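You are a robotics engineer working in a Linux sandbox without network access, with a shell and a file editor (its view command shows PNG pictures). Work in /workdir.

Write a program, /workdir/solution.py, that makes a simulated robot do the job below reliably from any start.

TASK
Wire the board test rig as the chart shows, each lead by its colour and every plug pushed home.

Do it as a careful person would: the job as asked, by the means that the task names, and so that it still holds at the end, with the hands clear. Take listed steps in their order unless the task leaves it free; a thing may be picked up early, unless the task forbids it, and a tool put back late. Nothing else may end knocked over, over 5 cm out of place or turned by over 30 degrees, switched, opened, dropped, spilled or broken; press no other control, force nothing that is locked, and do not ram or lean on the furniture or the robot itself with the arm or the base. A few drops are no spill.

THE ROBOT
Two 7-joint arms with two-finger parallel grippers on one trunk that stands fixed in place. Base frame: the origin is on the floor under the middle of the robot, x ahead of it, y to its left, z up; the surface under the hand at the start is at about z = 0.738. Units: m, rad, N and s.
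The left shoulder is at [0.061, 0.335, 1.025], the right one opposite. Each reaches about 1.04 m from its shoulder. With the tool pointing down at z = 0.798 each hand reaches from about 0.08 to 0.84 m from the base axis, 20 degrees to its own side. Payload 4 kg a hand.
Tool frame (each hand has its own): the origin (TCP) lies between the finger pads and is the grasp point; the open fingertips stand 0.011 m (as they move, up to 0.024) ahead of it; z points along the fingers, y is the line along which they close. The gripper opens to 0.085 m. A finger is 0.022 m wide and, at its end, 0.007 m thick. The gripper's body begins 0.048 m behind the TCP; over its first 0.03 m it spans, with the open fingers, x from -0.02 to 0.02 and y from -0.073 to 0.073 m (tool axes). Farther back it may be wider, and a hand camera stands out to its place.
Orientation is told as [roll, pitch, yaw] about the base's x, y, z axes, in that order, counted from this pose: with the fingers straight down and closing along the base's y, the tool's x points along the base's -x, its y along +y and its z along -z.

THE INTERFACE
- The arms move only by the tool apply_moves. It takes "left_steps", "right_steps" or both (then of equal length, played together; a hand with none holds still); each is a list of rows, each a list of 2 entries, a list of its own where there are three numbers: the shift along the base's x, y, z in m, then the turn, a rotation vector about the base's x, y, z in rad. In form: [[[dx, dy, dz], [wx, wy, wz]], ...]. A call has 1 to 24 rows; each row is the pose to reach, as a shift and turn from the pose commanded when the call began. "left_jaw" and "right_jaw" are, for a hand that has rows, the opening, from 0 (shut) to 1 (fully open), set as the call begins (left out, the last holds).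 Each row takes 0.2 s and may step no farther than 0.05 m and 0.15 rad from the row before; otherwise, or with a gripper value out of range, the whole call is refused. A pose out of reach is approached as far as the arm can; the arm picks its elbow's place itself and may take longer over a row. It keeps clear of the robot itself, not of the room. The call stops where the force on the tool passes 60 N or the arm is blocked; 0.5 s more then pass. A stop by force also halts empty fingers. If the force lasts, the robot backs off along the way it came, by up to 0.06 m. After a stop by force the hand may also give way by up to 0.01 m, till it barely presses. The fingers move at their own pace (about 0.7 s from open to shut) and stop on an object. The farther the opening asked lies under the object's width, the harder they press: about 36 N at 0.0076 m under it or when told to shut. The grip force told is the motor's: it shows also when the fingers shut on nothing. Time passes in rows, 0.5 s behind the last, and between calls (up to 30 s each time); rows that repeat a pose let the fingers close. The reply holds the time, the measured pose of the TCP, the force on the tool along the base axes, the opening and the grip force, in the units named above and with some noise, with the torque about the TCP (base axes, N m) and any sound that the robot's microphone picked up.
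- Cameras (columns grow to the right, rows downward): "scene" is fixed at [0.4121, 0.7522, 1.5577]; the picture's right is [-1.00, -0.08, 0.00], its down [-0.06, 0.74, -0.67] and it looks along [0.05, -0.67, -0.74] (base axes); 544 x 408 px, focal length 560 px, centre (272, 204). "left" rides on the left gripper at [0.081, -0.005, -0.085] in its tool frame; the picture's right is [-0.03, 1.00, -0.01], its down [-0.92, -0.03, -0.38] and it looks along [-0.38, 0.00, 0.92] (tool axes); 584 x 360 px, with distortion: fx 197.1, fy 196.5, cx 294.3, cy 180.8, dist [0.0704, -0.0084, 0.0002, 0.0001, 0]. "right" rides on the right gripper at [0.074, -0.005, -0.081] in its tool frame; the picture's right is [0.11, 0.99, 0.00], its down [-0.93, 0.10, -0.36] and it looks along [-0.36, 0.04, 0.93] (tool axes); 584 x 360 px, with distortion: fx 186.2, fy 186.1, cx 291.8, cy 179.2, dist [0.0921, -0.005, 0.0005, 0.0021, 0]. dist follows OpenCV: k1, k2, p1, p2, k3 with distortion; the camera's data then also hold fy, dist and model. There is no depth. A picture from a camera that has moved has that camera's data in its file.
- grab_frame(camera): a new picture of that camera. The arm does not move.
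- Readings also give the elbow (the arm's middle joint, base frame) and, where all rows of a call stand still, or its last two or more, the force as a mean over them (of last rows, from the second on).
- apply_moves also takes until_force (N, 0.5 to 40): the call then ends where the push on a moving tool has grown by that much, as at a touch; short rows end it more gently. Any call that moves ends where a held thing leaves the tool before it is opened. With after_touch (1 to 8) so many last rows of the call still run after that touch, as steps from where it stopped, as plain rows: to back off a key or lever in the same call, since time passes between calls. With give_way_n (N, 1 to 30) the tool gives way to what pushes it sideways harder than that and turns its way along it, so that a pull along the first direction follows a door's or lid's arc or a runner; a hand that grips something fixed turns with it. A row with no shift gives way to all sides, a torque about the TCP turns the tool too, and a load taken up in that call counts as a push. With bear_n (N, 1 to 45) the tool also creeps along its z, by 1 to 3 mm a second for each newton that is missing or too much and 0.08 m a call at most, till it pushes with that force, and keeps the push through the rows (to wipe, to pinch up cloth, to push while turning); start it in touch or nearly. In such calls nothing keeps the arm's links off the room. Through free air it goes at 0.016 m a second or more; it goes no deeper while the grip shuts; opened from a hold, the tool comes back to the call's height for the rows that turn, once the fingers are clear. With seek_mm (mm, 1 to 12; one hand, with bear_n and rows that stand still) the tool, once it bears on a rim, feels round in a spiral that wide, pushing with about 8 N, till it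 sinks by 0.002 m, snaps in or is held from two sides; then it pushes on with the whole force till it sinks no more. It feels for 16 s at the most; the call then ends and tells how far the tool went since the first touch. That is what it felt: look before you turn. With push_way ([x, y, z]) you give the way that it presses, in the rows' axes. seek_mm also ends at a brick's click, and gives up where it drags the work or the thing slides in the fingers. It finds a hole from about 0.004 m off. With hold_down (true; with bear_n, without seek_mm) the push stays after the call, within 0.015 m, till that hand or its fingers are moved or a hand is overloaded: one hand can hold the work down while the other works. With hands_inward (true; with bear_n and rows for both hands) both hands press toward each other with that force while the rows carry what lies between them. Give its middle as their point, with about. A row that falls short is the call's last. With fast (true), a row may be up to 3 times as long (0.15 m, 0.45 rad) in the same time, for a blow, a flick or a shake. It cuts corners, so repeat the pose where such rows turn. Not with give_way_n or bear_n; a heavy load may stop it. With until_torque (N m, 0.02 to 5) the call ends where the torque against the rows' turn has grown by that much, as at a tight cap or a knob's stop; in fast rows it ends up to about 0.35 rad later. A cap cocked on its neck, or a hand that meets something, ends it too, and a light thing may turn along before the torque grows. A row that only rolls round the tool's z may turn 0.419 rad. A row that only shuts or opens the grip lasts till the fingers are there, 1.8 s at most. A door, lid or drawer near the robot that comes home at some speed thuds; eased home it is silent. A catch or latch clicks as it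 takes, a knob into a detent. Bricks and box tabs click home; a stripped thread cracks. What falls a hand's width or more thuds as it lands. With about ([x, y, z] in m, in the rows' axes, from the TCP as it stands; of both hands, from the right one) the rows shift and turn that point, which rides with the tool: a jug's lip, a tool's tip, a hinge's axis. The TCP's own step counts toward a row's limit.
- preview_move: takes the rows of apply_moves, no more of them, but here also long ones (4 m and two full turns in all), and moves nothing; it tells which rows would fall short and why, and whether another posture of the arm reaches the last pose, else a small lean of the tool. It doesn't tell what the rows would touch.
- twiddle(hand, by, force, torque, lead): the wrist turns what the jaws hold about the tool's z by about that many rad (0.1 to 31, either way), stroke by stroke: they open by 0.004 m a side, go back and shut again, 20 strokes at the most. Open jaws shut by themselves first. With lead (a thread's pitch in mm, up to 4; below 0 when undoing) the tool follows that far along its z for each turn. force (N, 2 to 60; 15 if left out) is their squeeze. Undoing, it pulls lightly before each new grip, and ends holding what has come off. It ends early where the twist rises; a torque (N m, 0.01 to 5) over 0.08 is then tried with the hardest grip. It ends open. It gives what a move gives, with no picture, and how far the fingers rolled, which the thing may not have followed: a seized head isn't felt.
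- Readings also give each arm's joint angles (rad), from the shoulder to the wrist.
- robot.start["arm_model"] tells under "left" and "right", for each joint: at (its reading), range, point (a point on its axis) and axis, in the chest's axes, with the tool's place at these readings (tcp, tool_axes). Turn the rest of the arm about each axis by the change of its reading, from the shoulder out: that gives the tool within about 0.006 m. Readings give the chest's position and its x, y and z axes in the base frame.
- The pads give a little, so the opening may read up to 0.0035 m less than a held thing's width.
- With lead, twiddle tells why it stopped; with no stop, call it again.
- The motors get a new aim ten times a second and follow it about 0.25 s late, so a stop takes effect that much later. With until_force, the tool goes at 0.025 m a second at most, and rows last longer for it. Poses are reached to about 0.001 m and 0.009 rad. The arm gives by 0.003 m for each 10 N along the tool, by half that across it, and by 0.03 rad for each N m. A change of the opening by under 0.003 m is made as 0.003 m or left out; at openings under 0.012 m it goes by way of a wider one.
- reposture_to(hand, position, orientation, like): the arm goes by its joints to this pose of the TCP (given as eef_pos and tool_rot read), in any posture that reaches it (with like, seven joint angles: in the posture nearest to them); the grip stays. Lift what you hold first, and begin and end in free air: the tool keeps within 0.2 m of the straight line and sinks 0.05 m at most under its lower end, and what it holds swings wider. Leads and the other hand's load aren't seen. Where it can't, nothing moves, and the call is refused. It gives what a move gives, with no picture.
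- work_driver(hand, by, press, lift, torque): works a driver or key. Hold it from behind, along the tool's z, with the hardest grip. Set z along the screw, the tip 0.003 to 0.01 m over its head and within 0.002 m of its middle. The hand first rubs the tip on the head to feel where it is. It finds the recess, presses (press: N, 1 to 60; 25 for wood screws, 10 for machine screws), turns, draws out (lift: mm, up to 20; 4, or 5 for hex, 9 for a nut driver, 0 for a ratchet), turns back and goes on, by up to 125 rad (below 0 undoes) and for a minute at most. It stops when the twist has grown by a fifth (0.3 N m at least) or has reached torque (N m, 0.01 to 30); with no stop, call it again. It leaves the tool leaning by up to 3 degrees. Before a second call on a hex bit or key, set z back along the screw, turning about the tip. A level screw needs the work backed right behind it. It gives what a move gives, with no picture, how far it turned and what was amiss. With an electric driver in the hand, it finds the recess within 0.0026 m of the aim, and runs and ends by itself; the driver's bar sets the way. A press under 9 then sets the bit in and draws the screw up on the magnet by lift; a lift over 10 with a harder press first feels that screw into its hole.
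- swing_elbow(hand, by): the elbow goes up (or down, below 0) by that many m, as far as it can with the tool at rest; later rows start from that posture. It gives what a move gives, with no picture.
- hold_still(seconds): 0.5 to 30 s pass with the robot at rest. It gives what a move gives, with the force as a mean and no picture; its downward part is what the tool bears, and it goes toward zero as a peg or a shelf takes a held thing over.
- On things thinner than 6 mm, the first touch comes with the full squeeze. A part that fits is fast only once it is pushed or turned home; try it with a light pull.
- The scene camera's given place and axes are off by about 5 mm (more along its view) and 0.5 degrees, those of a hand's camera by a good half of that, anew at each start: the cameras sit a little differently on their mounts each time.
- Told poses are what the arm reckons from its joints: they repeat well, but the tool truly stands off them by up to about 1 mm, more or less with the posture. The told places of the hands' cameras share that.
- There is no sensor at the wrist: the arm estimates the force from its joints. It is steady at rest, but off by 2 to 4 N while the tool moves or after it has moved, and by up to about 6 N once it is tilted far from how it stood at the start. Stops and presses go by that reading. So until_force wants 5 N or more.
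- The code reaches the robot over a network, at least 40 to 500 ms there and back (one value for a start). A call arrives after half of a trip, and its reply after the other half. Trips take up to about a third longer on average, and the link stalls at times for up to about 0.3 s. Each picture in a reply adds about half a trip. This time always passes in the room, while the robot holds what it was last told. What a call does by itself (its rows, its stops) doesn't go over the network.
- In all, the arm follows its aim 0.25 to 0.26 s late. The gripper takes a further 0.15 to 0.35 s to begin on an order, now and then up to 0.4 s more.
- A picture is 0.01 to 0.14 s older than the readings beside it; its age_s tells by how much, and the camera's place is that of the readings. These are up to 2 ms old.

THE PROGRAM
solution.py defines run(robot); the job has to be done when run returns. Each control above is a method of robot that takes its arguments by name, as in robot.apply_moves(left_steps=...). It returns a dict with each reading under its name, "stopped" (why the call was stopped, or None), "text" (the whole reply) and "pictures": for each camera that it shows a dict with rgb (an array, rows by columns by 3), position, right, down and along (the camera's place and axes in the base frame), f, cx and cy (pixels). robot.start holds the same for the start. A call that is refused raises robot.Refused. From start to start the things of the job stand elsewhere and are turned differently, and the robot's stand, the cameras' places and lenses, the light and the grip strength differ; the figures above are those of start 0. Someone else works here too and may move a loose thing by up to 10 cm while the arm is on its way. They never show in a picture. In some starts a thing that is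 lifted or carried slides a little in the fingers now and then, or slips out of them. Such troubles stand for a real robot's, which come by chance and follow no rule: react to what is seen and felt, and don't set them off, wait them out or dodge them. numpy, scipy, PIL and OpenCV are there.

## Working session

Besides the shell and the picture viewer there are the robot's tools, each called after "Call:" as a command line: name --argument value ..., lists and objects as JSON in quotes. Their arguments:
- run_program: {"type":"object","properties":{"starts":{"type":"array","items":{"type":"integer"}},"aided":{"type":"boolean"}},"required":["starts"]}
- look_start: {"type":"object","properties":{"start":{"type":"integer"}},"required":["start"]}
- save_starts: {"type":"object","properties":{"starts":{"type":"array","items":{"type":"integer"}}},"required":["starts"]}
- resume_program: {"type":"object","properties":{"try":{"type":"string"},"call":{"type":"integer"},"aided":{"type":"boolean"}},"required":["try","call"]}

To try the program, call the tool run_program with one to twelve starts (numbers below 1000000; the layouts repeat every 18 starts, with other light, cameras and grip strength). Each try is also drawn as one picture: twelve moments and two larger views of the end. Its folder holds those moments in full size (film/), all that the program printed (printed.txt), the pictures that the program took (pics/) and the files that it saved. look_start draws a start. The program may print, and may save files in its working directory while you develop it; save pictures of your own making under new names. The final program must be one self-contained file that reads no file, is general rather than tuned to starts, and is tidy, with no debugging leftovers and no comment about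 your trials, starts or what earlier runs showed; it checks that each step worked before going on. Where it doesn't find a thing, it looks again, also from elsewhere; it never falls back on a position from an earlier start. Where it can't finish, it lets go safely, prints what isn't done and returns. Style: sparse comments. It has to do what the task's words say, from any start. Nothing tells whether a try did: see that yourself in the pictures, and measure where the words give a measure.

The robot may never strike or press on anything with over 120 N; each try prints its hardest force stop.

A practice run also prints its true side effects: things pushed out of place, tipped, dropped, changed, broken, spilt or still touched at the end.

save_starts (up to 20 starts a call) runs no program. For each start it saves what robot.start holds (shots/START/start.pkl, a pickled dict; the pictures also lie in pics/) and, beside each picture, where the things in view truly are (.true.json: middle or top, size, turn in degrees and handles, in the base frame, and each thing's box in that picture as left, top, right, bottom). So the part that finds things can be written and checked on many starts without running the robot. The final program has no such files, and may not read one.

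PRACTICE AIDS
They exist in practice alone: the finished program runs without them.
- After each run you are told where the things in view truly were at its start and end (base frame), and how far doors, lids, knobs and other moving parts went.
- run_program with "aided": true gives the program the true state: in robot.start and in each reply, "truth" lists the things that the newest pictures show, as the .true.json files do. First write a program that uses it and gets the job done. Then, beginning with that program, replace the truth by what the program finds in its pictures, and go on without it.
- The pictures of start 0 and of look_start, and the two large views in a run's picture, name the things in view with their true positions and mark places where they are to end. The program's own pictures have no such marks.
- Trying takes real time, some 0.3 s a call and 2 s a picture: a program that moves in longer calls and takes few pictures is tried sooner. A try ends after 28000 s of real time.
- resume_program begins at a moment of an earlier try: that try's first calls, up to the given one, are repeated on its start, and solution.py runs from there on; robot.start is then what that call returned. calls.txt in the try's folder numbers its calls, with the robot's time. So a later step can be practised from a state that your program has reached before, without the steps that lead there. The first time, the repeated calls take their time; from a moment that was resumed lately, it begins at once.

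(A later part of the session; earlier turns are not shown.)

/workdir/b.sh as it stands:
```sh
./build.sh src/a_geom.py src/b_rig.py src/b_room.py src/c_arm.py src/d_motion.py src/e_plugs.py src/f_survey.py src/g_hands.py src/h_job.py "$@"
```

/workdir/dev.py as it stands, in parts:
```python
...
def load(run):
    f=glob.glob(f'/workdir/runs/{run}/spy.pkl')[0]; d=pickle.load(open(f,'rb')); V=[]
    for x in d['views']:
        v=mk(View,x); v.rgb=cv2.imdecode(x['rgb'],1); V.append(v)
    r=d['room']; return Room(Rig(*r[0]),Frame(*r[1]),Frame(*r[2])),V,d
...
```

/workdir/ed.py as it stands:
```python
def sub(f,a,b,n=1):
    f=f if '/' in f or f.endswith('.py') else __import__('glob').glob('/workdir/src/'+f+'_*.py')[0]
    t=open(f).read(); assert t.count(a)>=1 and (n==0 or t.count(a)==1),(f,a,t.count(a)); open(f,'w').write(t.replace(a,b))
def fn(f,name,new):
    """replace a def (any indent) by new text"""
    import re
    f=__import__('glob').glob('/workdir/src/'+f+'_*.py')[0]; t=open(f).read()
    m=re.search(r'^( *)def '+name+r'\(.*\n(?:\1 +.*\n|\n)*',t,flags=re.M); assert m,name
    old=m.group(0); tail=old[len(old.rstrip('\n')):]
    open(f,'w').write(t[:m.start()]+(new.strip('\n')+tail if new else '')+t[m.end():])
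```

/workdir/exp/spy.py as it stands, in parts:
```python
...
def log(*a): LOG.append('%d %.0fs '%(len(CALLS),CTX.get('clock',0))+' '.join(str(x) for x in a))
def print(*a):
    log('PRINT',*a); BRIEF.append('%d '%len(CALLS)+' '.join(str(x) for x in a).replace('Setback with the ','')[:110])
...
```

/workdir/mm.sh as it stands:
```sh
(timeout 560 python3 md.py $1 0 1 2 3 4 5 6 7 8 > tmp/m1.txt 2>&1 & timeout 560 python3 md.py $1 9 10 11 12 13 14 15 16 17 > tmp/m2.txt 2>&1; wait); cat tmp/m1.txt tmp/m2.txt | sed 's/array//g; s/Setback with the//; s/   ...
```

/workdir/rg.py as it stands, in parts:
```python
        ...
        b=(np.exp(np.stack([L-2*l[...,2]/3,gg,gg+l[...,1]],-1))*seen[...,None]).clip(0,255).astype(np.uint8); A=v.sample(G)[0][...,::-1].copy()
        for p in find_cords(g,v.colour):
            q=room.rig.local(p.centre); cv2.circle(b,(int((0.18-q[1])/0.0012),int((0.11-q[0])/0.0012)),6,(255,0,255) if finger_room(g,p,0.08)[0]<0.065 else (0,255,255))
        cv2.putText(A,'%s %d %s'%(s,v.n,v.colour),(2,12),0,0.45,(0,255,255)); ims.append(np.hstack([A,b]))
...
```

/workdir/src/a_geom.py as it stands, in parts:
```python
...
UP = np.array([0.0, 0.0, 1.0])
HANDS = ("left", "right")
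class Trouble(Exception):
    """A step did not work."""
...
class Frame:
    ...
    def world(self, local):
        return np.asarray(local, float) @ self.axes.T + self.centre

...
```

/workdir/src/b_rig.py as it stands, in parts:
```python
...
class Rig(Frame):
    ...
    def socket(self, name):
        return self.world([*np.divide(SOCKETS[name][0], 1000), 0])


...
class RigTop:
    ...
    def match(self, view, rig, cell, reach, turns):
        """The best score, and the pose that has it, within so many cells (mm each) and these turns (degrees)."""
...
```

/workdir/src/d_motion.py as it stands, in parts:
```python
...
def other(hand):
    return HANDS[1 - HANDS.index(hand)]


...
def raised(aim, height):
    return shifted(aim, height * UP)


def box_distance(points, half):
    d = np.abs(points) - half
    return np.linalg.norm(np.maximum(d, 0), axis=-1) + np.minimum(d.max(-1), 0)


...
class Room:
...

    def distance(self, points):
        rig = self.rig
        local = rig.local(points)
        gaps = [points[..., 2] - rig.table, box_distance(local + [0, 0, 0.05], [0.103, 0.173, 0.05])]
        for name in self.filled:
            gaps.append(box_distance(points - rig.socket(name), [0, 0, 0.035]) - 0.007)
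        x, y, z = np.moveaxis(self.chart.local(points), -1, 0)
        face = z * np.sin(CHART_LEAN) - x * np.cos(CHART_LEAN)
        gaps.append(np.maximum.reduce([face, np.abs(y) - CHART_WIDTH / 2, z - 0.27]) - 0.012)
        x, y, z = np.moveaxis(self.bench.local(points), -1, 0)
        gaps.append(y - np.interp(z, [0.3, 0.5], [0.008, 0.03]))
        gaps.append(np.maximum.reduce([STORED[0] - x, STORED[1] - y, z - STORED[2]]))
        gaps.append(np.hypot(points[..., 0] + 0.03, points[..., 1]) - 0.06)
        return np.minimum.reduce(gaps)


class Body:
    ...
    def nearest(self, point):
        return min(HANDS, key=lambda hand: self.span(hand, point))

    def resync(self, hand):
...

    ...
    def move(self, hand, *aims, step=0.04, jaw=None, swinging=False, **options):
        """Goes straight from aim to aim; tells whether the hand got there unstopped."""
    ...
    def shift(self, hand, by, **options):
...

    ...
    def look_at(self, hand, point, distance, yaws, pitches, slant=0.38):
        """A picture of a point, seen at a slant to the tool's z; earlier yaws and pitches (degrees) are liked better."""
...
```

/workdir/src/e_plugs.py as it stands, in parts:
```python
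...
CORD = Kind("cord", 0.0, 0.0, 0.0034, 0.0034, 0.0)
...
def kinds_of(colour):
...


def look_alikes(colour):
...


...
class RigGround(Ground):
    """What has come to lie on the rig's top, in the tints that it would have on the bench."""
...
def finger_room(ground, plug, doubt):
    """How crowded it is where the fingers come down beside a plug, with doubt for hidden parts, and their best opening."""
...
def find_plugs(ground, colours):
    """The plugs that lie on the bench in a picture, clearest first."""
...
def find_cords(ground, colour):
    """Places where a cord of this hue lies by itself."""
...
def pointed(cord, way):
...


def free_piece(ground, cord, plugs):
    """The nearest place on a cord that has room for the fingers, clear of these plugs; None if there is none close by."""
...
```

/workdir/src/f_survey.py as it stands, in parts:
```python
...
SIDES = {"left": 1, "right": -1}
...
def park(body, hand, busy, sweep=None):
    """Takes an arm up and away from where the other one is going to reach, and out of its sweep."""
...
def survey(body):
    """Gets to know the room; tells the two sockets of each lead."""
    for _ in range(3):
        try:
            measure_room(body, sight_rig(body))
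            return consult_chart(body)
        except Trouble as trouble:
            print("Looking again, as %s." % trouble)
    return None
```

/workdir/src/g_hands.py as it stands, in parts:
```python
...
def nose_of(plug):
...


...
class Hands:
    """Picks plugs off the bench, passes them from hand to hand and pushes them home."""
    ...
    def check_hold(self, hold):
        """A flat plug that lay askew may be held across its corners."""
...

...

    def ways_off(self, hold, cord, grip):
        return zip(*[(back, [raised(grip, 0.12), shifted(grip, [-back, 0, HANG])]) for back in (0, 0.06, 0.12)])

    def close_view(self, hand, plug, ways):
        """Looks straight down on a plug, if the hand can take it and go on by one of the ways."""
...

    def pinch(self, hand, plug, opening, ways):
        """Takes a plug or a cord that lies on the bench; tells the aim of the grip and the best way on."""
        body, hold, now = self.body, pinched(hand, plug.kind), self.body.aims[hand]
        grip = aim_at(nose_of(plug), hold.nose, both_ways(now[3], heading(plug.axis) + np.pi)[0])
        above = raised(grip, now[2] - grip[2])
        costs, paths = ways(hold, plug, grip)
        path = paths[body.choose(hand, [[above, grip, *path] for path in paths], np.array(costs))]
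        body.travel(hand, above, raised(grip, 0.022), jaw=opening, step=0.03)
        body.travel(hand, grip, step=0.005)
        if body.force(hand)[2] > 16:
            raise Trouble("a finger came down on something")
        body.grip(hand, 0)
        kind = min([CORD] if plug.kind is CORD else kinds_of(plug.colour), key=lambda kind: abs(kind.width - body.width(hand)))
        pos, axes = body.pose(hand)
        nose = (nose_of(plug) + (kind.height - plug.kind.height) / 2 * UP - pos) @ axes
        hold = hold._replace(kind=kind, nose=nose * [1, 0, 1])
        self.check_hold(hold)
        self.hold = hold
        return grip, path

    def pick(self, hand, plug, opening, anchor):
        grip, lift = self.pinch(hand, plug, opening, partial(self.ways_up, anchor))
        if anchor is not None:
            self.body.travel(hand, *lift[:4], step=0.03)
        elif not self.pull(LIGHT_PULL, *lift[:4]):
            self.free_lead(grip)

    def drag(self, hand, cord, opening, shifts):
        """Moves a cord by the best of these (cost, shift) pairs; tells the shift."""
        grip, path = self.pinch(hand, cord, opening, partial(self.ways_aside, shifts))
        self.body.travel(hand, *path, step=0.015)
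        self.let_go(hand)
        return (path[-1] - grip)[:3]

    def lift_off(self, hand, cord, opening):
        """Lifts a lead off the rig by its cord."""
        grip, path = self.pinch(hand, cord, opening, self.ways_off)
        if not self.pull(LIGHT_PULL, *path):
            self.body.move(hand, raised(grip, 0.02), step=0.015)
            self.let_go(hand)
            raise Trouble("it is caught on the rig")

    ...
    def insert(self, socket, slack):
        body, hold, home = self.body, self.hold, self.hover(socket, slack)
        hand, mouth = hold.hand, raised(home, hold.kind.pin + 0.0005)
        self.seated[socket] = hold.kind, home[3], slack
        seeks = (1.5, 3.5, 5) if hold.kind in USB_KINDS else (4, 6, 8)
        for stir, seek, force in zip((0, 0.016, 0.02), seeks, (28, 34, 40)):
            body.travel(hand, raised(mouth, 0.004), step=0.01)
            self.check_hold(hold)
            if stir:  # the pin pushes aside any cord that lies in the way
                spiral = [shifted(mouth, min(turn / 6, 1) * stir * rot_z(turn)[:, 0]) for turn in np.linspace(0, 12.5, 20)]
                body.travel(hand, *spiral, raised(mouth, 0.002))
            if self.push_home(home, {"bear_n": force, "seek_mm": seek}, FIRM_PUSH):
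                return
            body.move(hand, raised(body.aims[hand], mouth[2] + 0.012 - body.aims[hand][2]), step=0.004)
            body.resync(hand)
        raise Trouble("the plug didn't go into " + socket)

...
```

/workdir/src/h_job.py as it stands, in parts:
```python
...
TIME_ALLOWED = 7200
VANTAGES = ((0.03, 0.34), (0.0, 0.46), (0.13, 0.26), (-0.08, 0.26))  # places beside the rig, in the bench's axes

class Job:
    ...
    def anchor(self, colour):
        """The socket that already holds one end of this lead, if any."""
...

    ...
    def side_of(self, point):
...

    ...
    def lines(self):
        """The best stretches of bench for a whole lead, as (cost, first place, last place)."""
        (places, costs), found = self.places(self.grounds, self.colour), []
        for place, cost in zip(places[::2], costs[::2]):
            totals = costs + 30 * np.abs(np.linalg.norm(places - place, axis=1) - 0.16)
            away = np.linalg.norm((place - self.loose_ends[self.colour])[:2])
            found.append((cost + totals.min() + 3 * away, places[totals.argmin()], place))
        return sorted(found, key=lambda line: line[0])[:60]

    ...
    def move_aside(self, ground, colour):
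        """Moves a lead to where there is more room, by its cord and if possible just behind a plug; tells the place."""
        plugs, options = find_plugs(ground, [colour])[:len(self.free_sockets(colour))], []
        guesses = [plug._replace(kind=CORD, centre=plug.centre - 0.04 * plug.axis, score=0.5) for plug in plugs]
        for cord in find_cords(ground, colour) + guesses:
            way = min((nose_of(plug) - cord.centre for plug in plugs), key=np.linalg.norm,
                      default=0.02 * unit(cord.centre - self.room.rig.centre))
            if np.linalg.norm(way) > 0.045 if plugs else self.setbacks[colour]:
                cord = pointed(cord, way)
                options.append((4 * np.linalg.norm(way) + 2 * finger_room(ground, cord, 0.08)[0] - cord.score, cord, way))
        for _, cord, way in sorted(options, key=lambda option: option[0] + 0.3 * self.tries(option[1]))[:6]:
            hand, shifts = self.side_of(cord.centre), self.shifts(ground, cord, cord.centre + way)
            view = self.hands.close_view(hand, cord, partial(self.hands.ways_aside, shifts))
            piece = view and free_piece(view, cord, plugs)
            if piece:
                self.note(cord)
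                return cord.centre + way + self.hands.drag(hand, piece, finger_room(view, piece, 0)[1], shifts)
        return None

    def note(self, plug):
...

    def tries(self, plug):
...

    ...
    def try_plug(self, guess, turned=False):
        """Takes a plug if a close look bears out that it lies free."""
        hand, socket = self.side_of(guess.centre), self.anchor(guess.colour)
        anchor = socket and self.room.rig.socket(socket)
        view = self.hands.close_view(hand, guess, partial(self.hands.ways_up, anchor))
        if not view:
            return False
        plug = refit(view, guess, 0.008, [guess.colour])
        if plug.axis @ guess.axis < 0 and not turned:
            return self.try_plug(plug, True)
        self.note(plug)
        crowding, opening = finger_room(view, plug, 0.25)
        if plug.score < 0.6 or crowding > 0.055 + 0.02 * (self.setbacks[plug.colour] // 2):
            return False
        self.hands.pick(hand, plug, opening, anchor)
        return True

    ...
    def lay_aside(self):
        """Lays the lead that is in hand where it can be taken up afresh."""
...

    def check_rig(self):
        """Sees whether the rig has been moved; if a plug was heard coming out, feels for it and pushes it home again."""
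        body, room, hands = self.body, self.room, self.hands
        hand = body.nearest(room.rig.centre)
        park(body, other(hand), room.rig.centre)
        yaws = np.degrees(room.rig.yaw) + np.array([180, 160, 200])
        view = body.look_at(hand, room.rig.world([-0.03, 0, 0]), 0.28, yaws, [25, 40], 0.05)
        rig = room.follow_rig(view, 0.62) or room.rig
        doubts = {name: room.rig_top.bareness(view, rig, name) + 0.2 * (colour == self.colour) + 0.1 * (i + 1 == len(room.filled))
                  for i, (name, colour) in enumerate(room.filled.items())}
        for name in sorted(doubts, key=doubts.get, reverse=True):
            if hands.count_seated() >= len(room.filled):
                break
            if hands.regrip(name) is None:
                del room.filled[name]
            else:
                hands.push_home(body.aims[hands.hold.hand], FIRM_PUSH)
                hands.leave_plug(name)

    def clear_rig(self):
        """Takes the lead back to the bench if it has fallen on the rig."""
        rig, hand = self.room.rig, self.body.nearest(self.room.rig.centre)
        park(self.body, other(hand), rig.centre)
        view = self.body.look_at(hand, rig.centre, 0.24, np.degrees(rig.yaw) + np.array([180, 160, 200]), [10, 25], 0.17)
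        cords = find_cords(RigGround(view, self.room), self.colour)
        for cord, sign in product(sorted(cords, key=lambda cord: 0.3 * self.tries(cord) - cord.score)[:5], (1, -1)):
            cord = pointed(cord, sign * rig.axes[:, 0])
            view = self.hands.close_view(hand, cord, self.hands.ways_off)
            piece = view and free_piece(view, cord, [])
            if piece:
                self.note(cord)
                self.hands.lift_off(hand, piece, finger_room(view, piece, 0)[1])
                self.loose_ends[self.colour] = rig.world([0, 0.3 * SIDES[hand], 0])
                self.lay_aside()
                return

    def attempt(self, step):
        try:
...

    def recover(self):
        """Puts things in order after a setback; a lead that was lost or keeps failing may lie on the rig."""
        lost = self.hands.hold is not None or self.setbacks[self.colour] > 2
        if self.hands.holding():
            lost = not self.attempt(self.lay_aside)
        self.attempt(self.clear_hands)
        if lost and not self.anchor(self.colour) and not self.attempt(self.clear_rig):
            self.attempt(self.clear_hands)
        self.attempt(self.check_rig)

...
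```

```bash
cd /workdir && cat > tmp/e.py <<'EOF'
from ed import *
sub('h','''        return sorted(found, key=lambda line: line[0])[:60]''','''        found.sort(key=lambda line: line[0])
        return [line for side in HANDS for line in [line for line in found if self.side_of(line[2]) == side][:35]]''')
sub('h','''"""The best stretches of bench for a whole lead, as''','''"""The best stretches of bench for a whole lead on either side of the rig, as''')
sub('h','''            piece = view and free_piece(view, cord, plugs)
            if piece:
                self.note(cord)
                return cord.centre''','''            piece = view and free_piece(view, cord, 0.065, plugs)
            if piece:
                self.note(cord)
                return cord.centre''')
sub('h','''    def check_rig(self):
        """Sees whether the rig has been moved; if a plug was heard coming out, feels for it and pushes it home again."""
        body, room, hands = self.body, self.room, self.hands
        hand = body.nearest(room.rig.centre)
        park(body, other(hand), room.rig.centre)
        yaws = np.degrees(room.rig.yaw) + np.array([180, 160, 200])
        view = body.look_at(hand, room.rig.world([-0.03, 0, 0]), 0.28, yaws, [25, 40], 0.05)
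''','''    def view_rig(self):
        rig, hand = self.room.rig, self.body.nearest(self.room.rig.centre)
        park(self.body, other(hand), rig.centre)
        return self.body.look_at(hand, rig.centre, 0.3, np.degrees(rig.yaw) + np.array([180, 160, 200]), [22, 38], 0.18)

    def check_rig(self):
        """Sees whether the rig has been moved; if a plug was heard coming out, feels for it and pushes it home again."""
        body, room, hands, view = self.body, self.room, self.hands, self.view_rig()
''')
fn('h','clear_rig','''    def clear_rig(self):
        """Takes the lead back to the bench if it has fallen on the rig."""
        top = RigGround(self.view_rig(), self.room)
        rig, hand = self.room.rig, self.body.nearest(self.room.rig.centre)
        guesses = find_plugs(top, [self.colour]) + find_cords(top, self.colour)
        guesses.sort(key=lambda guess: 0.3 * self.tries(guess) + finger_room(top, guess, 0.08)[0] - guess.score)
        for guess, sign in product(guesses[:4], (1, -1)):
            guess = pointed(guess, sign * rig.axes[:, 0])
            view = self.hands.close_view(hand, guess, self.hands.ways_off)
            piece = view and free_piece(view, guess, 0.2)
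            if piece:
                self.note(guess)
                self.hands.lift_off(hand, piece, finger_room(view, piece, 0)[1])
                self.loose_ends[self.colour] = rig.world([0, 0.3 * SIDES[hand], 0])
                self.lay_aside()
                return
''')
sub('h','''        if lost and not self.anchor(self.colour) and not self.attempt(self.clear_rig):
            self.attempt(self.clear_hands)
''','''        for _ in range(3):
            if not lost or self.anchor(self.colour) or self.attempt(self.clear_rig):
                break
            self.attempt(self.clear_hands)
''')
fn('e','free_piece','''def free_piece(ground, guess, most_crowding, plugs=()):
    """The plug or piece of cord nearest to a guess that has room for the fingers, clear of these plugs; None if none is close by."""
    pieces = find_cords(ground, guess.colour) if guess.kind is CORD else find_plugs(ground, [guess.colour])
    for piece in sorted(pieces, key=lambda piece: np.linalg.norm(piece.centre - guess.centre)):
        piece = pointed(piece, guess.axis)
        if (np.linalg.norm(piece.centre - guess.centre) < 0.035 and finger_room(ground, piece, 0.08)[0] < most_crowding
                and all(np.linalg.norm(piece.centre - plug.centre) > 0.033 for plug in plugs)):
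            return piece
    return None
''')
EOF
PYTHONPATH=$PYTHONPATH:. python3 tmp/e.py
python3 - <<'EOF'
s=open('/workdir/rg.py').read()
s=s.replace("for p in find_cords(g,v.colour):","for p in find_cords(g,v.colour)+find_plugs(g,[v.colour]):").replace(",6,(255,0,255) if finger_room(g,p,0.08)[0]<0.065",",5 if p.kind is CORD else 12,(255,0,255) if finger_room(g,p,0.08)[0]<0.2")
open('/workdir/rg.py','w').write(s)
EOF
python3 rg.py 044 10:113 32:159 20:122,152 22:188 25:173 19:130,132
```

```text
(no output)
```

View /workdir/tmp/a.png

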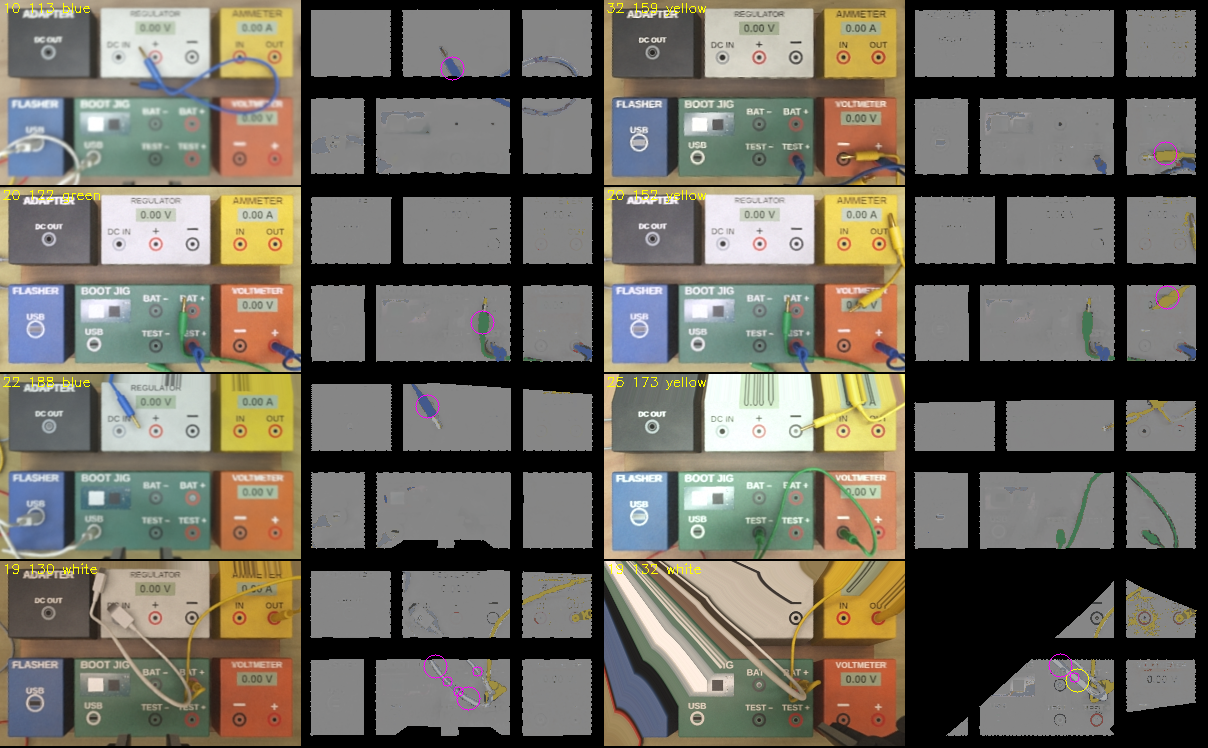

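```bash
cd /workdir && cat > tmp/e.py <<'EOF'
from ed import *
sub('g','''    def pinch(self, hand, plug, opening, ways):
        """Takes a plug or a cord that lies on the bench; tells the aim of the grip and the best way on."""''','''    def pinch(self, hand, plug, opening, kinds, ways):
        """Takes a plug or a cord of one of these kinds where it lies; tells the aim of the grip and the best way on."""''')
sub('g','kind = min([CORD] if plug.kind is CORD else kinds_of(plug.colour), key','kind = min(kinds, key')
sub('g','self.pinch(hand, plug, opening, partial(self.ways_up, anchor))','self.pinch(hand, plug, opening, kinds_of(plug.colour), partial(self.ways_up, anchor))')
sub('g','self.pinch(hand, cord, opening, partial(self.ways_aside, shifts))','self.pinch(hand, cord, opening, [CORD], partial(self.ways_aside, shifts))')
sub('g','''    def lift_off(self, hand, cord, opening):
        """Lifts a lead off the rig by its cord."""
        grip, path = self.pinch(hand, cord, opening, self.ways_off)''','''    def lift_off(self, hand, piece, opening):
        """Lifts a lead off the rig by any piece of it."""
        grip, path = self.pinch(hand, piece, opening, [CORD, *kinds_of(piece.colour)], self.ways_off)''')
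sub('g','def ways_off(self, hold, cord, grip):','def ways_off(self, hold, piece, grip):')
sub('g','''            body.move(hand, raised(body.aims[hand], mouth[2] + 0.012 - body.aims[hand][2]), step=0.004)
            body.resync(hand)
        raise''','''            depth = home[2] - body.aims[hand][2]
            body.shift(hand, (depth + hold.kind.pin + 0.0125) * UP, step=0.004)
            body.resync(hand)
            if depth > 0.006:
                raise Trouble("the plug has given way in the fingers")
        raise''')
sub('h','crowding > 0.055 + 0.02 * (self.setbacks[plug.colour] // 2)','crowding > 0.055 + 0.012 * self.setbacks[plug.colour]')
sub('h','''VANTAGES = ((0.03, 0.34), (0.0, 0.46), (0.13, 0.26), (-0.08, 0.26))  # places beside the rig, in the bench's axes''',
'''VANTAGES = ((0.03, 0.34), (0.0, 0.46), (0.13, 0.26), (-0.08, 0.26), (-0.14, 0.08), (0.14, 0.08))  # round the rig, in the bench's axes''')
fn('h','clear_rig','''    def clear_rig(self):
        """Takes the lead back to the bench if it has fallen on the rig."""
        room, top = self.room, RigGround(self.view_rig(), self.room)
        hand, guesses = self.body.nearest(room.rig.centre), find_plugs(top, [self.colour])
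        if set(look_alikes(self.colour)).isdisjoint(room.filled.values()):
            guesses += find_cords(top, self.colour)
        guesses.sort(key=lambda guess: 0.3 * self.tries(guess) + finger_room(top, guess, 0.08)[0] - guess.score)
        for guess, sign in product(guesses[:4], (1, -1)):
            guess = pointed(guess, sign * room.rig.axes[:, 0])
            view = room.from_plugs(nose_of(guess)) > 0.02 and self.hands.close_view(hand, guess, self.hands.ways_off)
            piece = view and free_piece(view, guess, 0.2)
            if piece and room.from_plugs(nose_of(piece)) > 0.02:
                self.note(guess)
                self.hands.lift_off(hand, piece, finger_room(view, piece, 0)[1])
                self.loose_ends[self.colour] = room.rig.world([0, 0.3 * SIDES[hand], 0])
                self.lay_aside()
                return
''')
sub('d','''    def distance(self, points):
        rig = self.rig
        local = rig.local(points)
        gaps = [points[..., 2] - rig.table, box_distance(local + [0, 0, 0.05], [0.103, 0.173, 0.05])]
        for name in self.filled:
            gaps.append(box_distance(points - rig.socket(name), [0, 0, 0.035]) - 0.007)
''','''    def from_plugs(self, points):
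        """How far points are from the plugs that stand in the rig."""
        gaps = [box_distance(points - self.rig.socket(name), [0, 0, 0.035]) - 0.007 for name in self.filled]
        return np.minimum.reduce([np.ones(points.shape[:-1]), *gaps])

    def distance(self, points):
        rig = self.rig
        gaps = [points[..., 2] - rig.table, box_distance(rig.local(points) + [0, 0, 0.05], [0.103, 0.173, 0.05]), self.from_plugs(points)]
''')
EOF
PYTHONPATH=$PYTHONPATH:. python3 tmp/e.py
grep -h "insert\|push_home" runs/043_start9[38]/log.txt | head -0
python3 - <<'EOF'
# depth below home at the end of failed pushes that were followed by a success in the same insert
import re,glob
for f in sorted(glob.glob('/workdir/runs/04[1-4]_*/log.txt')+glob.glob('/workdir/runs/03[78]_*/log.txt')):
    L=open(f).read().split('\n'); cur=None
    for l in L:
        m=re.match(r'(\d+) \S+ +insert (.*?) \[',l)
        if m: cur=dict(n=m[1],s=m[2],t=[])
        m=re.match(r'\d+ \S+ +push_home \[ *(\S+) +(\S+) +(\S+)',l)
        if m and cur: cur['t'].append([float(m[3]),9,False])
        m=re.match(r"\d+ \S+ +\['push_home'\] \w+ \[ *(\S+) +(\S+) +([\d.]+)",l)
        if m and cur and cur['t']: cur['t'][-1][1]=min(cur['t'][-1][1],float(m[3])); cur['t'][-1][2]|='snap' in l
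        if cur and ('leave_plug' in l or 'PRINT' in l):
            if len(cur['t'])>1: print(f.split('/')[-2],cur['n'],cur['s'],[(round((a-b)*1000),'snap'*c) for a,b,c in cur['t']])
            cur=None
EOF
```

```text
037_start58 465 DC IN [(-1, ''), (5, 'snap')]
037_start61 118 JIG USB [(-6, ''), (-1, 'snap')]
037_start65 52 JIG USB [(-7, ''), (3, 'snap')]
037_start66 465 FLASHER USB [(-8, ''), (0, 'snap')]
037_start68 80 JIG USB [(-5, ''), (1, 'snap')]
038_start73 52 FLASHER USB [(10, ''), (9, ''), (10, '')]
038_start74 81 JIG USB [(-6, ''), (-6, ''), (-2, '')]
038_start74 151 JIG USB [(-6, ''), (0, 'snap')]
038_start77 52 JIG USB [(0, ''), (2, ''), (6, '')]
038_start77 191 TEST - [(10, ''), (11, ''), (11, '')]
038_start83 311 VOLTMETER - [(6, ''), (8, 'snap')]
038_start84 347 JIG USB [(-6, ''), (-6, ''), (0, '')]
043_start93 337 DC OUT [(-2, ''), (10, '')]
043_start93 389 DC OUT [(-1, ''), (0, '')]
043_start93 436 DC OUT [(10, ''), (11, '')]
043_start93 484 DC OUT [(1, ''), (6, 'snap')]
043_start93 520 DC OUT [(-1, ''), (1, ''), (7, 'snap')]
043_start93 626 TEST - [(-5, ''), (3, ''), (8, 'snap')]
043_start94 382 BAT - [(9, ''), (8, ''), (9, '')]
043_start96 242 VOLTMETER - [(9, ''), (-20, '')]
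043_start96 474 TEST - [(4, ''), (11, ''), (11, '')]
043_start97 86 JIG USB [(-4, ''), (1, 'snap')]
043_start98 226 TEST + [(11, ''), (11, ''), (11, '')]
043_start98 503 FLASHER USB [(-16, ''), (-6, ''), (0, '')]
043_start98 557 FLASHER USB [(-7, ''), (-1, ''), (3, 'snap')]
043_start99 247 BAT + [(4, ''), (4, 'snap')]
044_start71 59 JIG USB [(0, ''), (6, 'snap')]
```

```bash
cd /workdir && sed -i 's/if depth > 0.006:/if depth > 0.0075:/' src/g_hands.py && cp exp/drop.py exp/drop2.py && cat > exp/drop.py <<'EOF'
# drops one lead at its high hand-over, then lets the job go on
_ho=Hands.hold_out
def hold_out(s,socket,slack,spot,anchor):
    r=_ho(s,socket,slack,spot,anchor); j=CTX['Job']
    if anchor is None and 'dropped' not in CTX and len(s.room.filled)>=2*(2+int(s.room.rig.centre[0]*1e5)%5):
        log('DROP'); CTX['dropped']=j.colour; s.body.grip(s.hold.hand,0.03); s.body.grip(s.hold.hand,0); s.check_hold(s.hold)
    return r
Hands.hold_out=hold_out
EOF
bash mm.sh 2 2>&1 | tail -30 | cut -c1-120; bash b.sh exp/spy.py exp/drop.py; rm -rf old/src_w11; cp -r src old/src_w11
```

```text
0 990s r14; 1 987s r13; 2 1000s r14; 3 966s r10; 4 1002s r15; 5 1012s r18; nopick red [0.3 0.35 0.74] 139 {None: 55} [((
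6 965s r12; 7 1021s r19; 8 990s r16; 9 1015s r17; 10 1018s r15; 11 1012s r16; 12 971s r11; 13 1002s r7; 14 1007s r20; 15
```

Call:
run_program --starts '[100,86,89,114,111,116,91,95]'

```text
start 100: the program ran to its end; ended at 1497 s after 534 calls; force stops 0; side effects: none; picture: runs/045_start100/film.png
truly, at the start (base frame, m): grey test lead middle [0.568, 0.454, 0.736]; grey barrel plug middle [0.51, 0.489, 0.738], turned 29.0 degrees; grey barrel plug middle [0.479, 0.546, 0.738], turned -124.0 degrees; red test lead middle [0.379, 0.335, 0.736]; red banana plug middle [0.31, 0.422, 0.738], turned 38.0 degrees; red banana plug middle [0.346, 0.44, 0.738], turned -157.0 degrees; yellow test lead middle [0.409, 0.352, 0.737]; yellow banana plug middle [0.421, 0.422, 0.738], turned -46.0 degrees; yellow banana plug middle [0.465, 0.472, 0.738], turned -24.0 degrees; black test lead middle [0.463, -0.162, 0.736]; black banana plug middle [0.567, -0.133, 0.738], turned -83.0 degrees; black banana plug middle [0.572, -0.173, 0.738], turned 98.0 degrees; blue test lead middle [0.458, -0.252, 0.736]; blue banana plug middle [0.561, -0.213, 0.738], turned 118.0 degrees; blue banana plug middle [0.562, -0.282, 0.738], turned -111.0 degrees; green test lead middle [0.443, -0.433, 0.736]
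truly, at the end (base frame, m): grey test lead middle [0.586, 0.143, 0.816]; grey barrel plug middle [0.553, 0.215, 0.792], turned -55.0 degrees; grey barrel plug middle [0.547, 0.131, 0.792], turned 130.0 degrees; red test lead middle [0.565, 0.072, 0.814]; red banana plug middle [0.547, 0.087, 0.788], turned 122.0 degrees; red banana plug middle [0.548, -0.014, 0.788], turned 34.0 degrees; yellow test lead middle [0.506, 0.01, 0.826]; yellow banana plug middle [0.468, 0.043, 0.79], turned 55.0 degrees; yellow banana plug middle [0.548, -0.056, 0.788], turned 111.0 degrees; black test lead middle [0.501, 0.037, 0.81]; black banana plug middle [0.467, 0.087, 0.788], turned -51.0 degrees; black banana plug middle [0.548, 0.043, 0.788], turned 39.0 degrees; blue test lead middle [0.404, 0.014, 0.786]; blue banana plug middle [0.426, 0.043, 0.788], turned -180.0 degrees; blue banana plug middle [0.426, -0.056, 0.788], turned -66.0 degrees; green test lead middle [0.44, 0.035, 0.817]
321 yellow lead: the left hand doesn't hold it as it should. 
1 setbacks, 1496 s sim, 2779 s real

start 86: the program ran to its end; ended at 2807 s after 1018 calls; force stops 0; side effects: none; picture: runs/045_start86/film.png
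truly, at the start (base frame, m): grey test lead middle [0.591, 0.41, 0.738]; grey barrel plug middle [0.532, 0.512, 0.74], turned 27.0 degrees; grey barrel plug middle [0.59, 0.505, 0.74], turned -156.0 degrees; red test lead middle [0.384, 0.337, 0.738]; red banana plug middle [0.388, 0.451, 0.74], turned -3.0 degrees; red banana plug middle [0.404, 0.431, 0.74], turned -171.0 degrees; yellow test lead middle [0.389, 0.303, 0.739]; yellow banana plug middle [0.482, 0.402, 0.74], turned 129.0 degrees; yellow banana plug middle [0.456, 0.331, 0.74], turned 147.0 degrees; black test lead middle [0.535, -0.184, 0.737]; black banana plug middle [0.632, -0.153, 0.74], turned 115.0 degrees; black banana plug middle [0.644, -0.168, 0.74], turned 99.0 degrees; blue test lead middle [0.521, -0.141, 0.739]; blue banana plug middle [0.59, -0.235, 0.74], turned 55.0 degrees; blue banana plug middle [0.561, -0.23, 0.74], turned -148.0 degrees; green test lead middle [0.48, -0.334, 0.738]
truly, at the end (base frame, m): grey test lead middle [0.479, -0.009, 0.803]; grey barrel plug middle [0.56, 0.015, 0.793], turned 155.0 degrees; grey barrel plug middle [0.54, -0.017, 0.793], turned -153.0 degrees; red test lead middle [0.601, 0.058, 0.829]; red banana plug middle [0.642, 0.101, 0.79], turned 42.0 degrees; red banana plug middle [0.629, 0.001, 0.79], turned -37.0 degrees; yellow test lead middle [0.587, 0.018, 0.813]; yellow banana plug middle [0.623, -0.04, 0.79], turned -33.0 degrees; black test lead middle [0.568, 0.055, 0.83]; black banana plug middle [0.636, 0.058, 0.79], turned 168.0 degrees; blue test lead middle [0.517, 0.011, 0.806]; blue banana plug middle [0.502, -0.024, 0.79], turned 77.0 degrees; green test lead middle [0.517, 0.026, 0.809]; white test lead middle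 [0.502, 0.247, 0.812]; white wide plug middle [0.56, 0.258, 0.793], turned 82.0 degrees; board test rig middle [0.601, 0.113, 0.76], turned -98.0 degrees
SystemError: time 
13 setbacks, 2807 s sim, 3942 s real

start 89: the program ran to its end; ended at 1480 s after 523 calls; force stops 0; side effects: none; picture: runs/045_start89/film.png
truly, at the start (base frame, m): grey test lead middle [0.475, 0.371, 0.736]; grey barrel plug middle [0.487, 0.434, 0.737], turned 135.0 degrees; grey barrel plug middle [0.48, 0.49, 0.737], turned -28.0 degrees; red test lead middle [0.29, 0.317, 0.735]; red banana plug middle [0.304, 0.403, 0.737], turned -4.0 degrees; red banana plug middle [0.287, 0.439, 0.737], turned -9.0 degrees; yellow test lead middle [0.442, 0.25, 0.734]; yellow banana plug middle [0.404, 0.354, 0.737], turned 2.0 degrees; yellow banana plug middle [0.443, 0.361, 0.737], turned -81.0 degrees; black test lead middle [0.361, -0.193, 0.735]; black banana plug middle [0.448, -0.201, 0.737], turned -114.0 degrees; black banana plug middle [0.478, -0.231, 0.737], turned 72.0 degrees; blue test lead middle [0.38, -0.284, 0.735]; blue banana plug middle [0.486, -0.265, 0.737], turned -86.0 degrees; blue banana plug middle [0.489, -0.305, 0.737], turned 95.0 degrees; green test lead middle [0.259, -0.366, 0.735]
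truly, at the end (base frame, m): grey test lead middle [0.483, 0.198, 0.814]; grey barrel plug middle [0.471, 0.15, 0.79], turned -145.0 degrees; grey barrel plug middle [0.471, 0.234, 0.79], turned -108.0 degrees; red test lead middle [0.489, 0.043, 0.825]; red banana plug middle [0.481, 0.005, 0.786], turned -13.0 degrees; red banana plug middle [0.474, 0.106, 0.786], turned -89.0 degrees; yellow test lead middle [0.467, 0.033, 0.807]; yellow banana plug middle [0.484, -0.037, 0.786], turned 12.0 degrees; yellow banana plug middle [0.397, 0.056, 0.786], turned 96.0 degrees; black test lead middle [0.407, 0.047, 0.814]; black banana plug middle [0.394, 0.1, 0.786], turned 169.0 degrees; black banana plug middle [0.477, 0.062, 0.786], turned 160.0 degrees; blue test lead middle [0.339, 0.025, 0.809]; blue banana plug middle [0.362, -0.046, 0.786], turned 171.0 degrees; blue banana plug middle [0.355, 0.053, 0.786], turned 0.0 degrees; green test lead middle [0.358, 0.054, 0.811]
363 green lead: the right hand doesn't hold it as it should. 
1 setbacks, 1480 s sim, 2836 s real

start 114: the program ran to its end; ended at 1496 s after 558 calls; force stops 0; side effects: none; picture: runs/045_start114/film.png
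truly, at the start (base frame, m): grey test lead middle [0.497, 0.336, 0.733]; grey barrel plug middle [0.44, 0.437, 0.735], turned 15.0 degrees; grey barrel plug middle [0.459, 0.407, 0.735], turned -136.0 degrees; red test lead middle [0.371, 0.288, 0.733]; red banana plug middle [0.296, 0.354, 0.735], turned 34.0 degrees; red banana plug middle [0.337, 0.398, 0.735], turned -163.0 degrees; yellow test lead middle [0.461, 0.174, 0.732]; yellow banana plug middle [0.451, 0.284, 0.735], turned -84.0 degrees; yellow banana plug middle [0.492, 0.28, 0.736], turned 165.0 degrees; black test lead middle [0.403, -0.244, 0.733]; black banana plug middle [0.507, -0.209, 0.735], turned -84.0 degrees; black banana plug middle [0.51, -0.249, 0.735], turned -90.0 degrees; blue test lead middle [0.497, -0.261, 0.733]; blue banana plug middle [0.582, -0.192, 0.735], turned -65.0 degrees; blue banana plug middle [0.599, -0.228, 0.735], turned 115.0 degrees; green test lead middle [0.39, -0.363, 0.733]
truly, at the end (base frame, m): grey test lead middle [0.576, 0.201, 0.81]; grey barrel plug middle [0.56, 0.218, 0.789], turned -79.0 degrees; grey barrel plug middle [0.558, 0.134, 0.789], turned -102.0 degrees; red test lead middle [0.581, 0.058, 0.808]; red banana plug middle [0.559, 0.09, 0.785], turned -80.0 degrees; red banana plug middle [0.563, -0.011, 0.785], turned 52.0 degrees; yellow test lead middle [0.547, 0.045, 0.83]; yellow banana plug middle [0.564, -0.053, 0.785], turned 53.0 degrees; yellow banana plug middle [0.481, 0.043, 0.785], turned 78.0 degrees; black test lead middle [0.499, 0.096, 0.806]; black banana plug middle [0.561, 0.046, 0.785], turned 137.0 degrees; blue test lead middle [0.483, 0.001, 0.816]; blue banana plug middle [0.442, -0.057, 0.785], turned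 47.0 degrees; blue banana plug middle [0.439, 0.042, 0.785], turned 11.0 degrees; green test lead middle [0.46, 0.066, 0.809]; green banana plug middle [0.437, 0.086, 0.785], turned 145.0 degrees
509 black lead: the plug has given way in the fingers. 
2 setbacks, 1496 s sim, 3067 s real

start 111: the program ran to its end; ended at 2773 s after 1012 calls; force stops 0; side effects: none; picture: runs/045_start111/film.png
truly, at the start (base frame, m): grey test lead middle [0.666, 0.28, 0.749]; grey barrel plug middle [0.682, 0.365, 0.751], turned -170.0 degrees; grey barrel plug middle [0.707, 0.378, 0.751], turned 160.0 degrees; red test lead middle [0.494, 0.283, 0.75]; red banana plug middle [0.494, 0.405, 0.751], turned -157.0 degrees; red banana plug middle [0.496, 0.365, 0.751], turned -10.0 degrees; yellow test lead middle [0.53, 0.329, 0.749]; yellow banana plug middle [0.569, 0.433, 0.751], turned -37.0 degrees; yellow banana plug middle [0.601, 0.409, 0.751], turned 144.0 degrees; black test lead middle [0.441, -0.227, 0.749]; black banana plug middle [0.55, -0.236, 0.751], turned -105.0 degrees; black banana plug middle [0.539, -0.274, 0.751], turned 75.0 degrees; blue test lead middle [0.312, -0.2, 0.747]; blue banana plug middle [0.428, -0.233, 0.751], turned 59.0 degrees; blue banana plug middle [0.372, -0.28, 0.751], turned 75.0 degrees; green test lead middle [0.414, -0.4, 0.751]
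truly, at the end (base frame, m): grey test lead middle [0.652, -0.155, 0.816]; grey barrel plug middle [0.578, -0.097, 0.801], turned 25.0 degrees; grey barrel plug middle [0.624, -0.111, 0.772], turned 6.0 degrees; red test lead middle [0.694, -0.039, 0.835]; red banana plug middle [0.66, -0.087, 0.801], turned -16.0 degrees; red banana plug middle [0.67, 0.014, 0.801], turned 7.0 degrees; yellow test lead middle [0.665, -0.046, 0.825]; yellow banana plug middle [0.586, -0.022, 0.801], turned -114.0 degrees; yellow banana plug middle [0.656, -0.129, 0.801], turned -4.0 degrees; black test lead middle [0.596, -0.025, 0.841]; black banana plug middle [0.591, 0.022, 0.801], turned 145.0 degrees; black banana plug middle [0.666, -0.03, 0.801], turned 98.0 degrees; blue test lead middle [0.547, -0.084, 0.815]; blue banana plug middle [0.544, -0.018, 0.801], turned -97.0 degrees; blue banana plug middle [0.535, -0.117, 0.801], turned 83.0 degrees; green test lead middle [0.514, -0.007, 0.81]
1012 Not done: the grey lead isn't in DC OUT and DC IN. 
13 setbacks, 2773 s sim, 3733 s real

start 116: the program ran to its end; ended at 1934 s after 777 calls; force stops 0; side effects: none; picture: runs/045_start116/film.png
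truly, at the start (base frame, m): grey test lead middle [0.662, 0.046, 0.735]; grey barrel plug middle [0.627, 0.138, 0.737], turned -69.0 degrees; grey barrel plug middle [0.655, 0.138, 0.736], turned -131.0 degrees; red test lead middle [0.546, 0.182, 0.735]; red banana plug middle [0.499, 0.255, 0.736], turned 4.0 degrees; red banana plug middle [0.504, 0.295, 0.736], turned -163.0 degrees; yellow test lead middle [0.601, 0.245, 0.734]; yellow banana plug middle [0.55, 0.357, 0.736], turned 5.0 degrees; yellow banana plug middle [0.655, 0.347, 0.736], turned -175.0 degrees; black test lead middle [0.511, -0.357, 0.735]; black banana plug middle [0.608, -0.34, 0.736], turned 148.0 degrees; black banana plug middle [0.59, -0.388, 0.736], turned -156.0 degrees; blue test lead middle [0.455, -0.385, 0.736]; blue banana plug middle [0.521, -0.393, 0.737], turned 52.0 degrees; blue banana plug middle [0.572, -0.416, 0.737], turned 154.0 degrees; green test lead middle [0.48, -0.508, 0.734]
truly, at the end (base frame, m): grey test lead middle [0.626, -0.043, 0.818]; grey barrel plug middle [0.649, -0.004, 0.79], turned -136.0 degrees; grey barrel plug middle [0.628, -0.085, 0.79], turned -154.0 degrees; red test lead middle [0.582, -0.186, 0.807]; red banana plug middle [0.603, -0.228, 0.786], turned 5.0 degrees; red banana plug middle [0.621, -0.129, 0.786], turned -86.0 degrees; yellow test lead middle [0.601, -0.192, 0.811]; yellow banana plug middle [0.534, -0.159, 0.786], turned -155.0 degrees; yellow banana plug middle [0.596, -0.27, 0.786], turned -78.0 degrees; black test lead middle [0.569, -0.156, 0.815]; black banana plug middle [0.613, -0.172, 0.786], turned 115.0 degrees; black banana plug middle [0.542, -0.115, 0.786], turned 73.0 degrees; blue test lead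 middle [0.465, -0.198, 0.814]; green test lead middle [0.492, -0.152, 0.799]; green banana plug middle [0.501, -0.108, 0.786], turned 87.0 degrees; green banana plug middle [0.483, -0.208, 0.786], turned 63.0 degrees
594 white lead: the right arm finds no clear way on. 
10 setbacks, 1934 s sim, 3568 s real

start 91: the program ran to its end; ended at 1373 s after 493 calls; force stops 0; side effects: none; picture: runs/045_start91/film.png
truly, at the start (base frame, m): grey test lead middle [0.552, 0.323, 0.745]; grey barrel plug middle [0.528, 0.422, 0.747], turned -18.0 degrees; grey barrel plug middle [0.628, 0.419, 0.747], turned -56.0 degrees; red test lead middle [0.394, 0.324, 0.746]; red banana plug middle [0.392, 0.423, 0.747], turned -6.0 degrees; red banana plug middle [0.373, 0.427, 0.747], turned -1.0 degrees; yellow test lead middle [0.458, 0.338, 0.745]; yellow banana plug middle [0.468, 0.423, 0.747], turned -28.0 degrees; yellow banana plug middle [0.493, 0.455, 0.747], turned 159.0 degrees; black test lead middle [0.404, -0.205, 0.745]; black banana plug middle [0.515, -0.198, 0.747], turned -100.0 degrees; black banana plug middle [0.507, -0.237, 0.747], turned 80.0 degrees; blue test lead middle [0.356, -0.273, 0.745]; blue banana plug middle [0.463, -0.263, 0.747], turned -102.0 degrees; blue banana plug middle [0.456, -0.338, 0.747], turned 60.0 degrees; green test lead middle [0.32, -0.462, 0.745]
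truly, at the end (base frame, m): grey test lead middle [0.535, 0.11, 0.813]; grey barrel plug middle [0.551, 0.101, 0.8], turned 141.0 degrees; grey barrel plug middle [0.567, 0.184, 0.8], turned -58.0 degrees; red test lead middle [0.58, 0.004, 0.815]; red banana plug middle [0.545, 0.057, 0.797], turned 7.0 degrees; red banana plug middle [0.533, -0.043, 0.797], turned 15.0 degrees; yellow test lead middle [0.493, -0.041, 0.827]; yellow banana plug middle [0.528, -0.084, 0.797], turned -36.0 degrees; yellow banana plug middle [0.461, 0.024, 0.797], turned 23.0 degrees; black test lead middle [0.471, 0.017, 0.814]; black banana plug middle [0.466, 0.067, 0.797], turned 3.0 degrees; black banana plug middle [0.54, 0.014, 0.797], turned 158.0 degrees; blue test lead middle [0.399, 0.015, 0.807]; blue banana plug middle [0.419, 0.029, 0.797], turned 169.0 degrees; blue banana plug middle [0.407, -0.069, 0.797], turned -76.0 degrees; green test lead middle [0.459, 0.041, 0.817]
170 yellow lead: the left hand doesn't hold it as it should. 
1 setbacks, 1373 s sim, 2583 s real

start 95: the program ran to its end; ended at 2813 s after 957 calls; force stops 0; side effects: rig white lead b is still touched; rig white lead is still touched; picture: runs/045_start95/film.png
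truly, at the start (base frame, m): grey test lead middle [0.432, 0.35, 0.742]; grey barrel plug middle [0.413, 0.421, 0.743], turned -153.0 degrees; grey barrel plug middle [0.536, 0.435, 0.743], turned 128.0 degrees; red test lead middle [0.353, 0.286, 0.741]; red banana plug middle [0.312, 0.385, 0.743], turned 3.0 degrees; red banana plug middle [0.335, 0.39, 0.743], turned -163.0 degrees; yellow test lead middle [0.434, 0.246, 0.741]; yellow banana plug middle [0.376, 0.339, 0.747], turned -173.0 degrees; yellow banana plug middle [0.41, 0.354, 0.744], turned -96.0 degrees; black test lead middle [0.451, -0.221, 0.741]; black banana plug middle [0.554, -0.181, 0.743], turned -97.0 degrees; black banana plug middle [0.558, -0.221, 0.743], turned 97.0 degrees; blue test lead middle [0.512, -0.213, 0.741]; blue banana plug middle [0.619, -0.237, 0.743], turned -114.0 degrees; blue banana plug middle [0.602, -0.274, 0.743], turned 67.0 degrees; green test lead middle [0.383, -0.365, 0.741]
truly, at the end (base frame, m): grey test lead middle [0.498, 0.164, 0.811]; grey barrel plug middle [0.544, 0.109, 0.796], turned 169.0 degrees; grey barrel plug middle [0.536, 0.192, 0.796], turned -69.0 degrees; red test lead middle [0.591, 0.041, 0.809]; red banana plug middle [0.551, 0.065, 0.793], turned -24.0 degrees; yellow test lead middle [0.525, -0.064, 0.858]; yellow banana plug middle [0.575, -0.076, 0.793], turned -47.0 degrees; black test lead middle [0.494, -0.01, 0.818]; black banana plug middle [0.559, 0.022, 0.793], turned 165.0 degrees; blue test lead middle [0.465, -0.042, 0.819]; blue banana plug middle [0.438, 0.002, 0.793], turned -139.0 degrees; blue banana plug middle [0.455, -0.096, 0.793], turned 36.0 degrees; green test lead middle [0.449, 0.027, 0.812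]; green banana plug middle [0.431, 0.045, 0.793], turned -134.0 degrees; white test lead middle [0.458, 0.203, 0.788]; white wide plug middle [0.467, 0.351, 0.743], turned -43.0 degrees
SystemError: time 
10 setbacks, 2813 s sim, 4072 s real
```

```bash
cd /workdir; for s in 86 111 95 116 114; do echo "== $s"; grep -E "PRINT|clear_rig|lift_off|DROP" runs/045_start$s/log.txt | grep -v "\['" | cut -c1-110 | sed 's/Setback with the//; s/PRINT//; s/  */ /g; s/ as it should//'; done
```

```text
== 86
196 533s green lead: the right hand didn't get there: stopped in row 7 (right hand): th
296 792s DROP
300 796s grey lead: the left hand doesn't hold it.
306 807s clear_rig
476 1242s grey lead: the left hand doesn't hold it.
568 1512s grey lead: no plug can be taken.
573 1522s clear_rig
661 1806s grey lead: no plug can be taken.
666 1815s clear_rig
698 1900s grey lead: the left arm was stopped on its way.
704 1915s clear_rig
792 2180s grey lead: no plug can be taken.
797 2189s clear_rig
835 2296s grey lead: the left hand doesn't hold it.
841 2308s clear_rig
874 2398s grey lead: the left hand doesn't hold it.
880 2410s clear_rig
917 2521s grey lead: the left hand doesn't hold it.
923 2534s clear_rig
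965 2653s grey lead: the left hand doesn't hold it.
972 2671s clear_rig
1000 2755s grey lead: the left hand doesn't hold it.
1006 2768s clear_rig
== 111
331 906s DROP
335 910s grey lead: the left hand doesn't hold it.
341 923s clear_rig
442 1182s grey lead: the left hand doesn't hold it.
491 1315s grey lead: no plug can be taken.
497 1328s clear_rig
538 1441s grey lead: the left hand doesn't hold it.
544 1454s clear_rig
599 1616s grey lead: no plug can be taken.
605 1630s clear_rig
660 1790s grey lead: no plug can be taken.
666 1804s clear_rig
713 1945s grey lead: no plug can be taken.
719 1958s clear_rig
775 2119s grey lead: no plug can be taken.
781 2132s clear_rig
837 2295s grey lead: no plug can be taken.
843 2309s clear_rig
884 2414s grey lead: the left hand doesn't hold it.
890 2426s clear_rig
937 2564s grey lead: no plug can be taken.
943 2577s clear_rig
995 2726s grey lead: no plug can be taken.
1001 2740s clear_rig
1012 2773s Not done: the grey lead isn't in DC OUT and DC IN.
== 95
421 1084s DROP
425 1087s white lead: the right hand doesn't hold it.
431 1097s clear_rig
466 1217s white lead: the left hand doesn't hold it.
522 1398s white lead: no plug can be taken.
528 1408s clear_rig
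578 1578s white lead: no plug can be taken.
584 1589s clear_rig
635 1763s white lead: no plug can be taken.
641 1777s clear_rig
689 1940s white lead: no plug can be taken.
695 1950s clear_rig
754 2140s white lead: the left hand doesn't hold it.
760 2150s clear_rig
815 2331s white lead: no plug can be taken.
821 2342s clear_rig
880 2545s white lead: no plug can be taken.
886 2555s clear_rig
== 116
161 417s DROP
165 421s red lead: the left hand doesn't hold it.
171 431s clear_rig
181 458s lift_off right red/cord3 [ 0.5179 -0.2219 0.7845] hd-15 s0.89 0.0174
184 465s red lead: the right hand doesn't hold it.
189 473s clear_rig
199 501s lift_off right red/cord3 [ 0.5465 -0.2113 0.7845] hd-38 s0.58 0.0174
269 696s yellow lead: the plug has given way in the fingers.
306 785s yellow lead: its second plug had to be laid out anew.
355 891s black lead: the right hand doesn't hold it.
361 900s clear_rig
424 1066s black lead: the plug has given way in the fingers.
455 1128s black lead: the left hand doesn't hold it.
486 1202s black lead: its second plug had to be laid out anew.
504 1246s white lead: the right arm finds no clear way on.
594 1468s white lead: the right arm finds no clear way on.
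== 114
290 790s DROP
294 794s blue lead: the right hand doesn't hold it.
300 805s clear_rig
310 835s lift_off left blue/banana10 [0.5109 0.0579 0.7874] hd57 s0.92 0.0176
509 1382s black lead: the plug has given way in the fingers.
```

```bash
cd /workdir && python3 - <<'EOF'
import pickle
for s in (86,111,95):
    d=pickle.load(open('runs/045_start%d/spy.pkl'%s,'rb'))
    print(s,[(v['n']) for v in d['views'] if v['tag']=='clear_rig'])
EOF
python3 rg.py 045 86:308,575 111:343,499 95:433,530
```

```text
86 [308, 576, 669, 706, 800, 844, 883, 926, 974, 1009]
111 [343, 499, 546, 607, 668, 721, 783, 845, 892, 945, 1003]
95 [433, 530, 586, 643, 697, 762, 823, 888]
```

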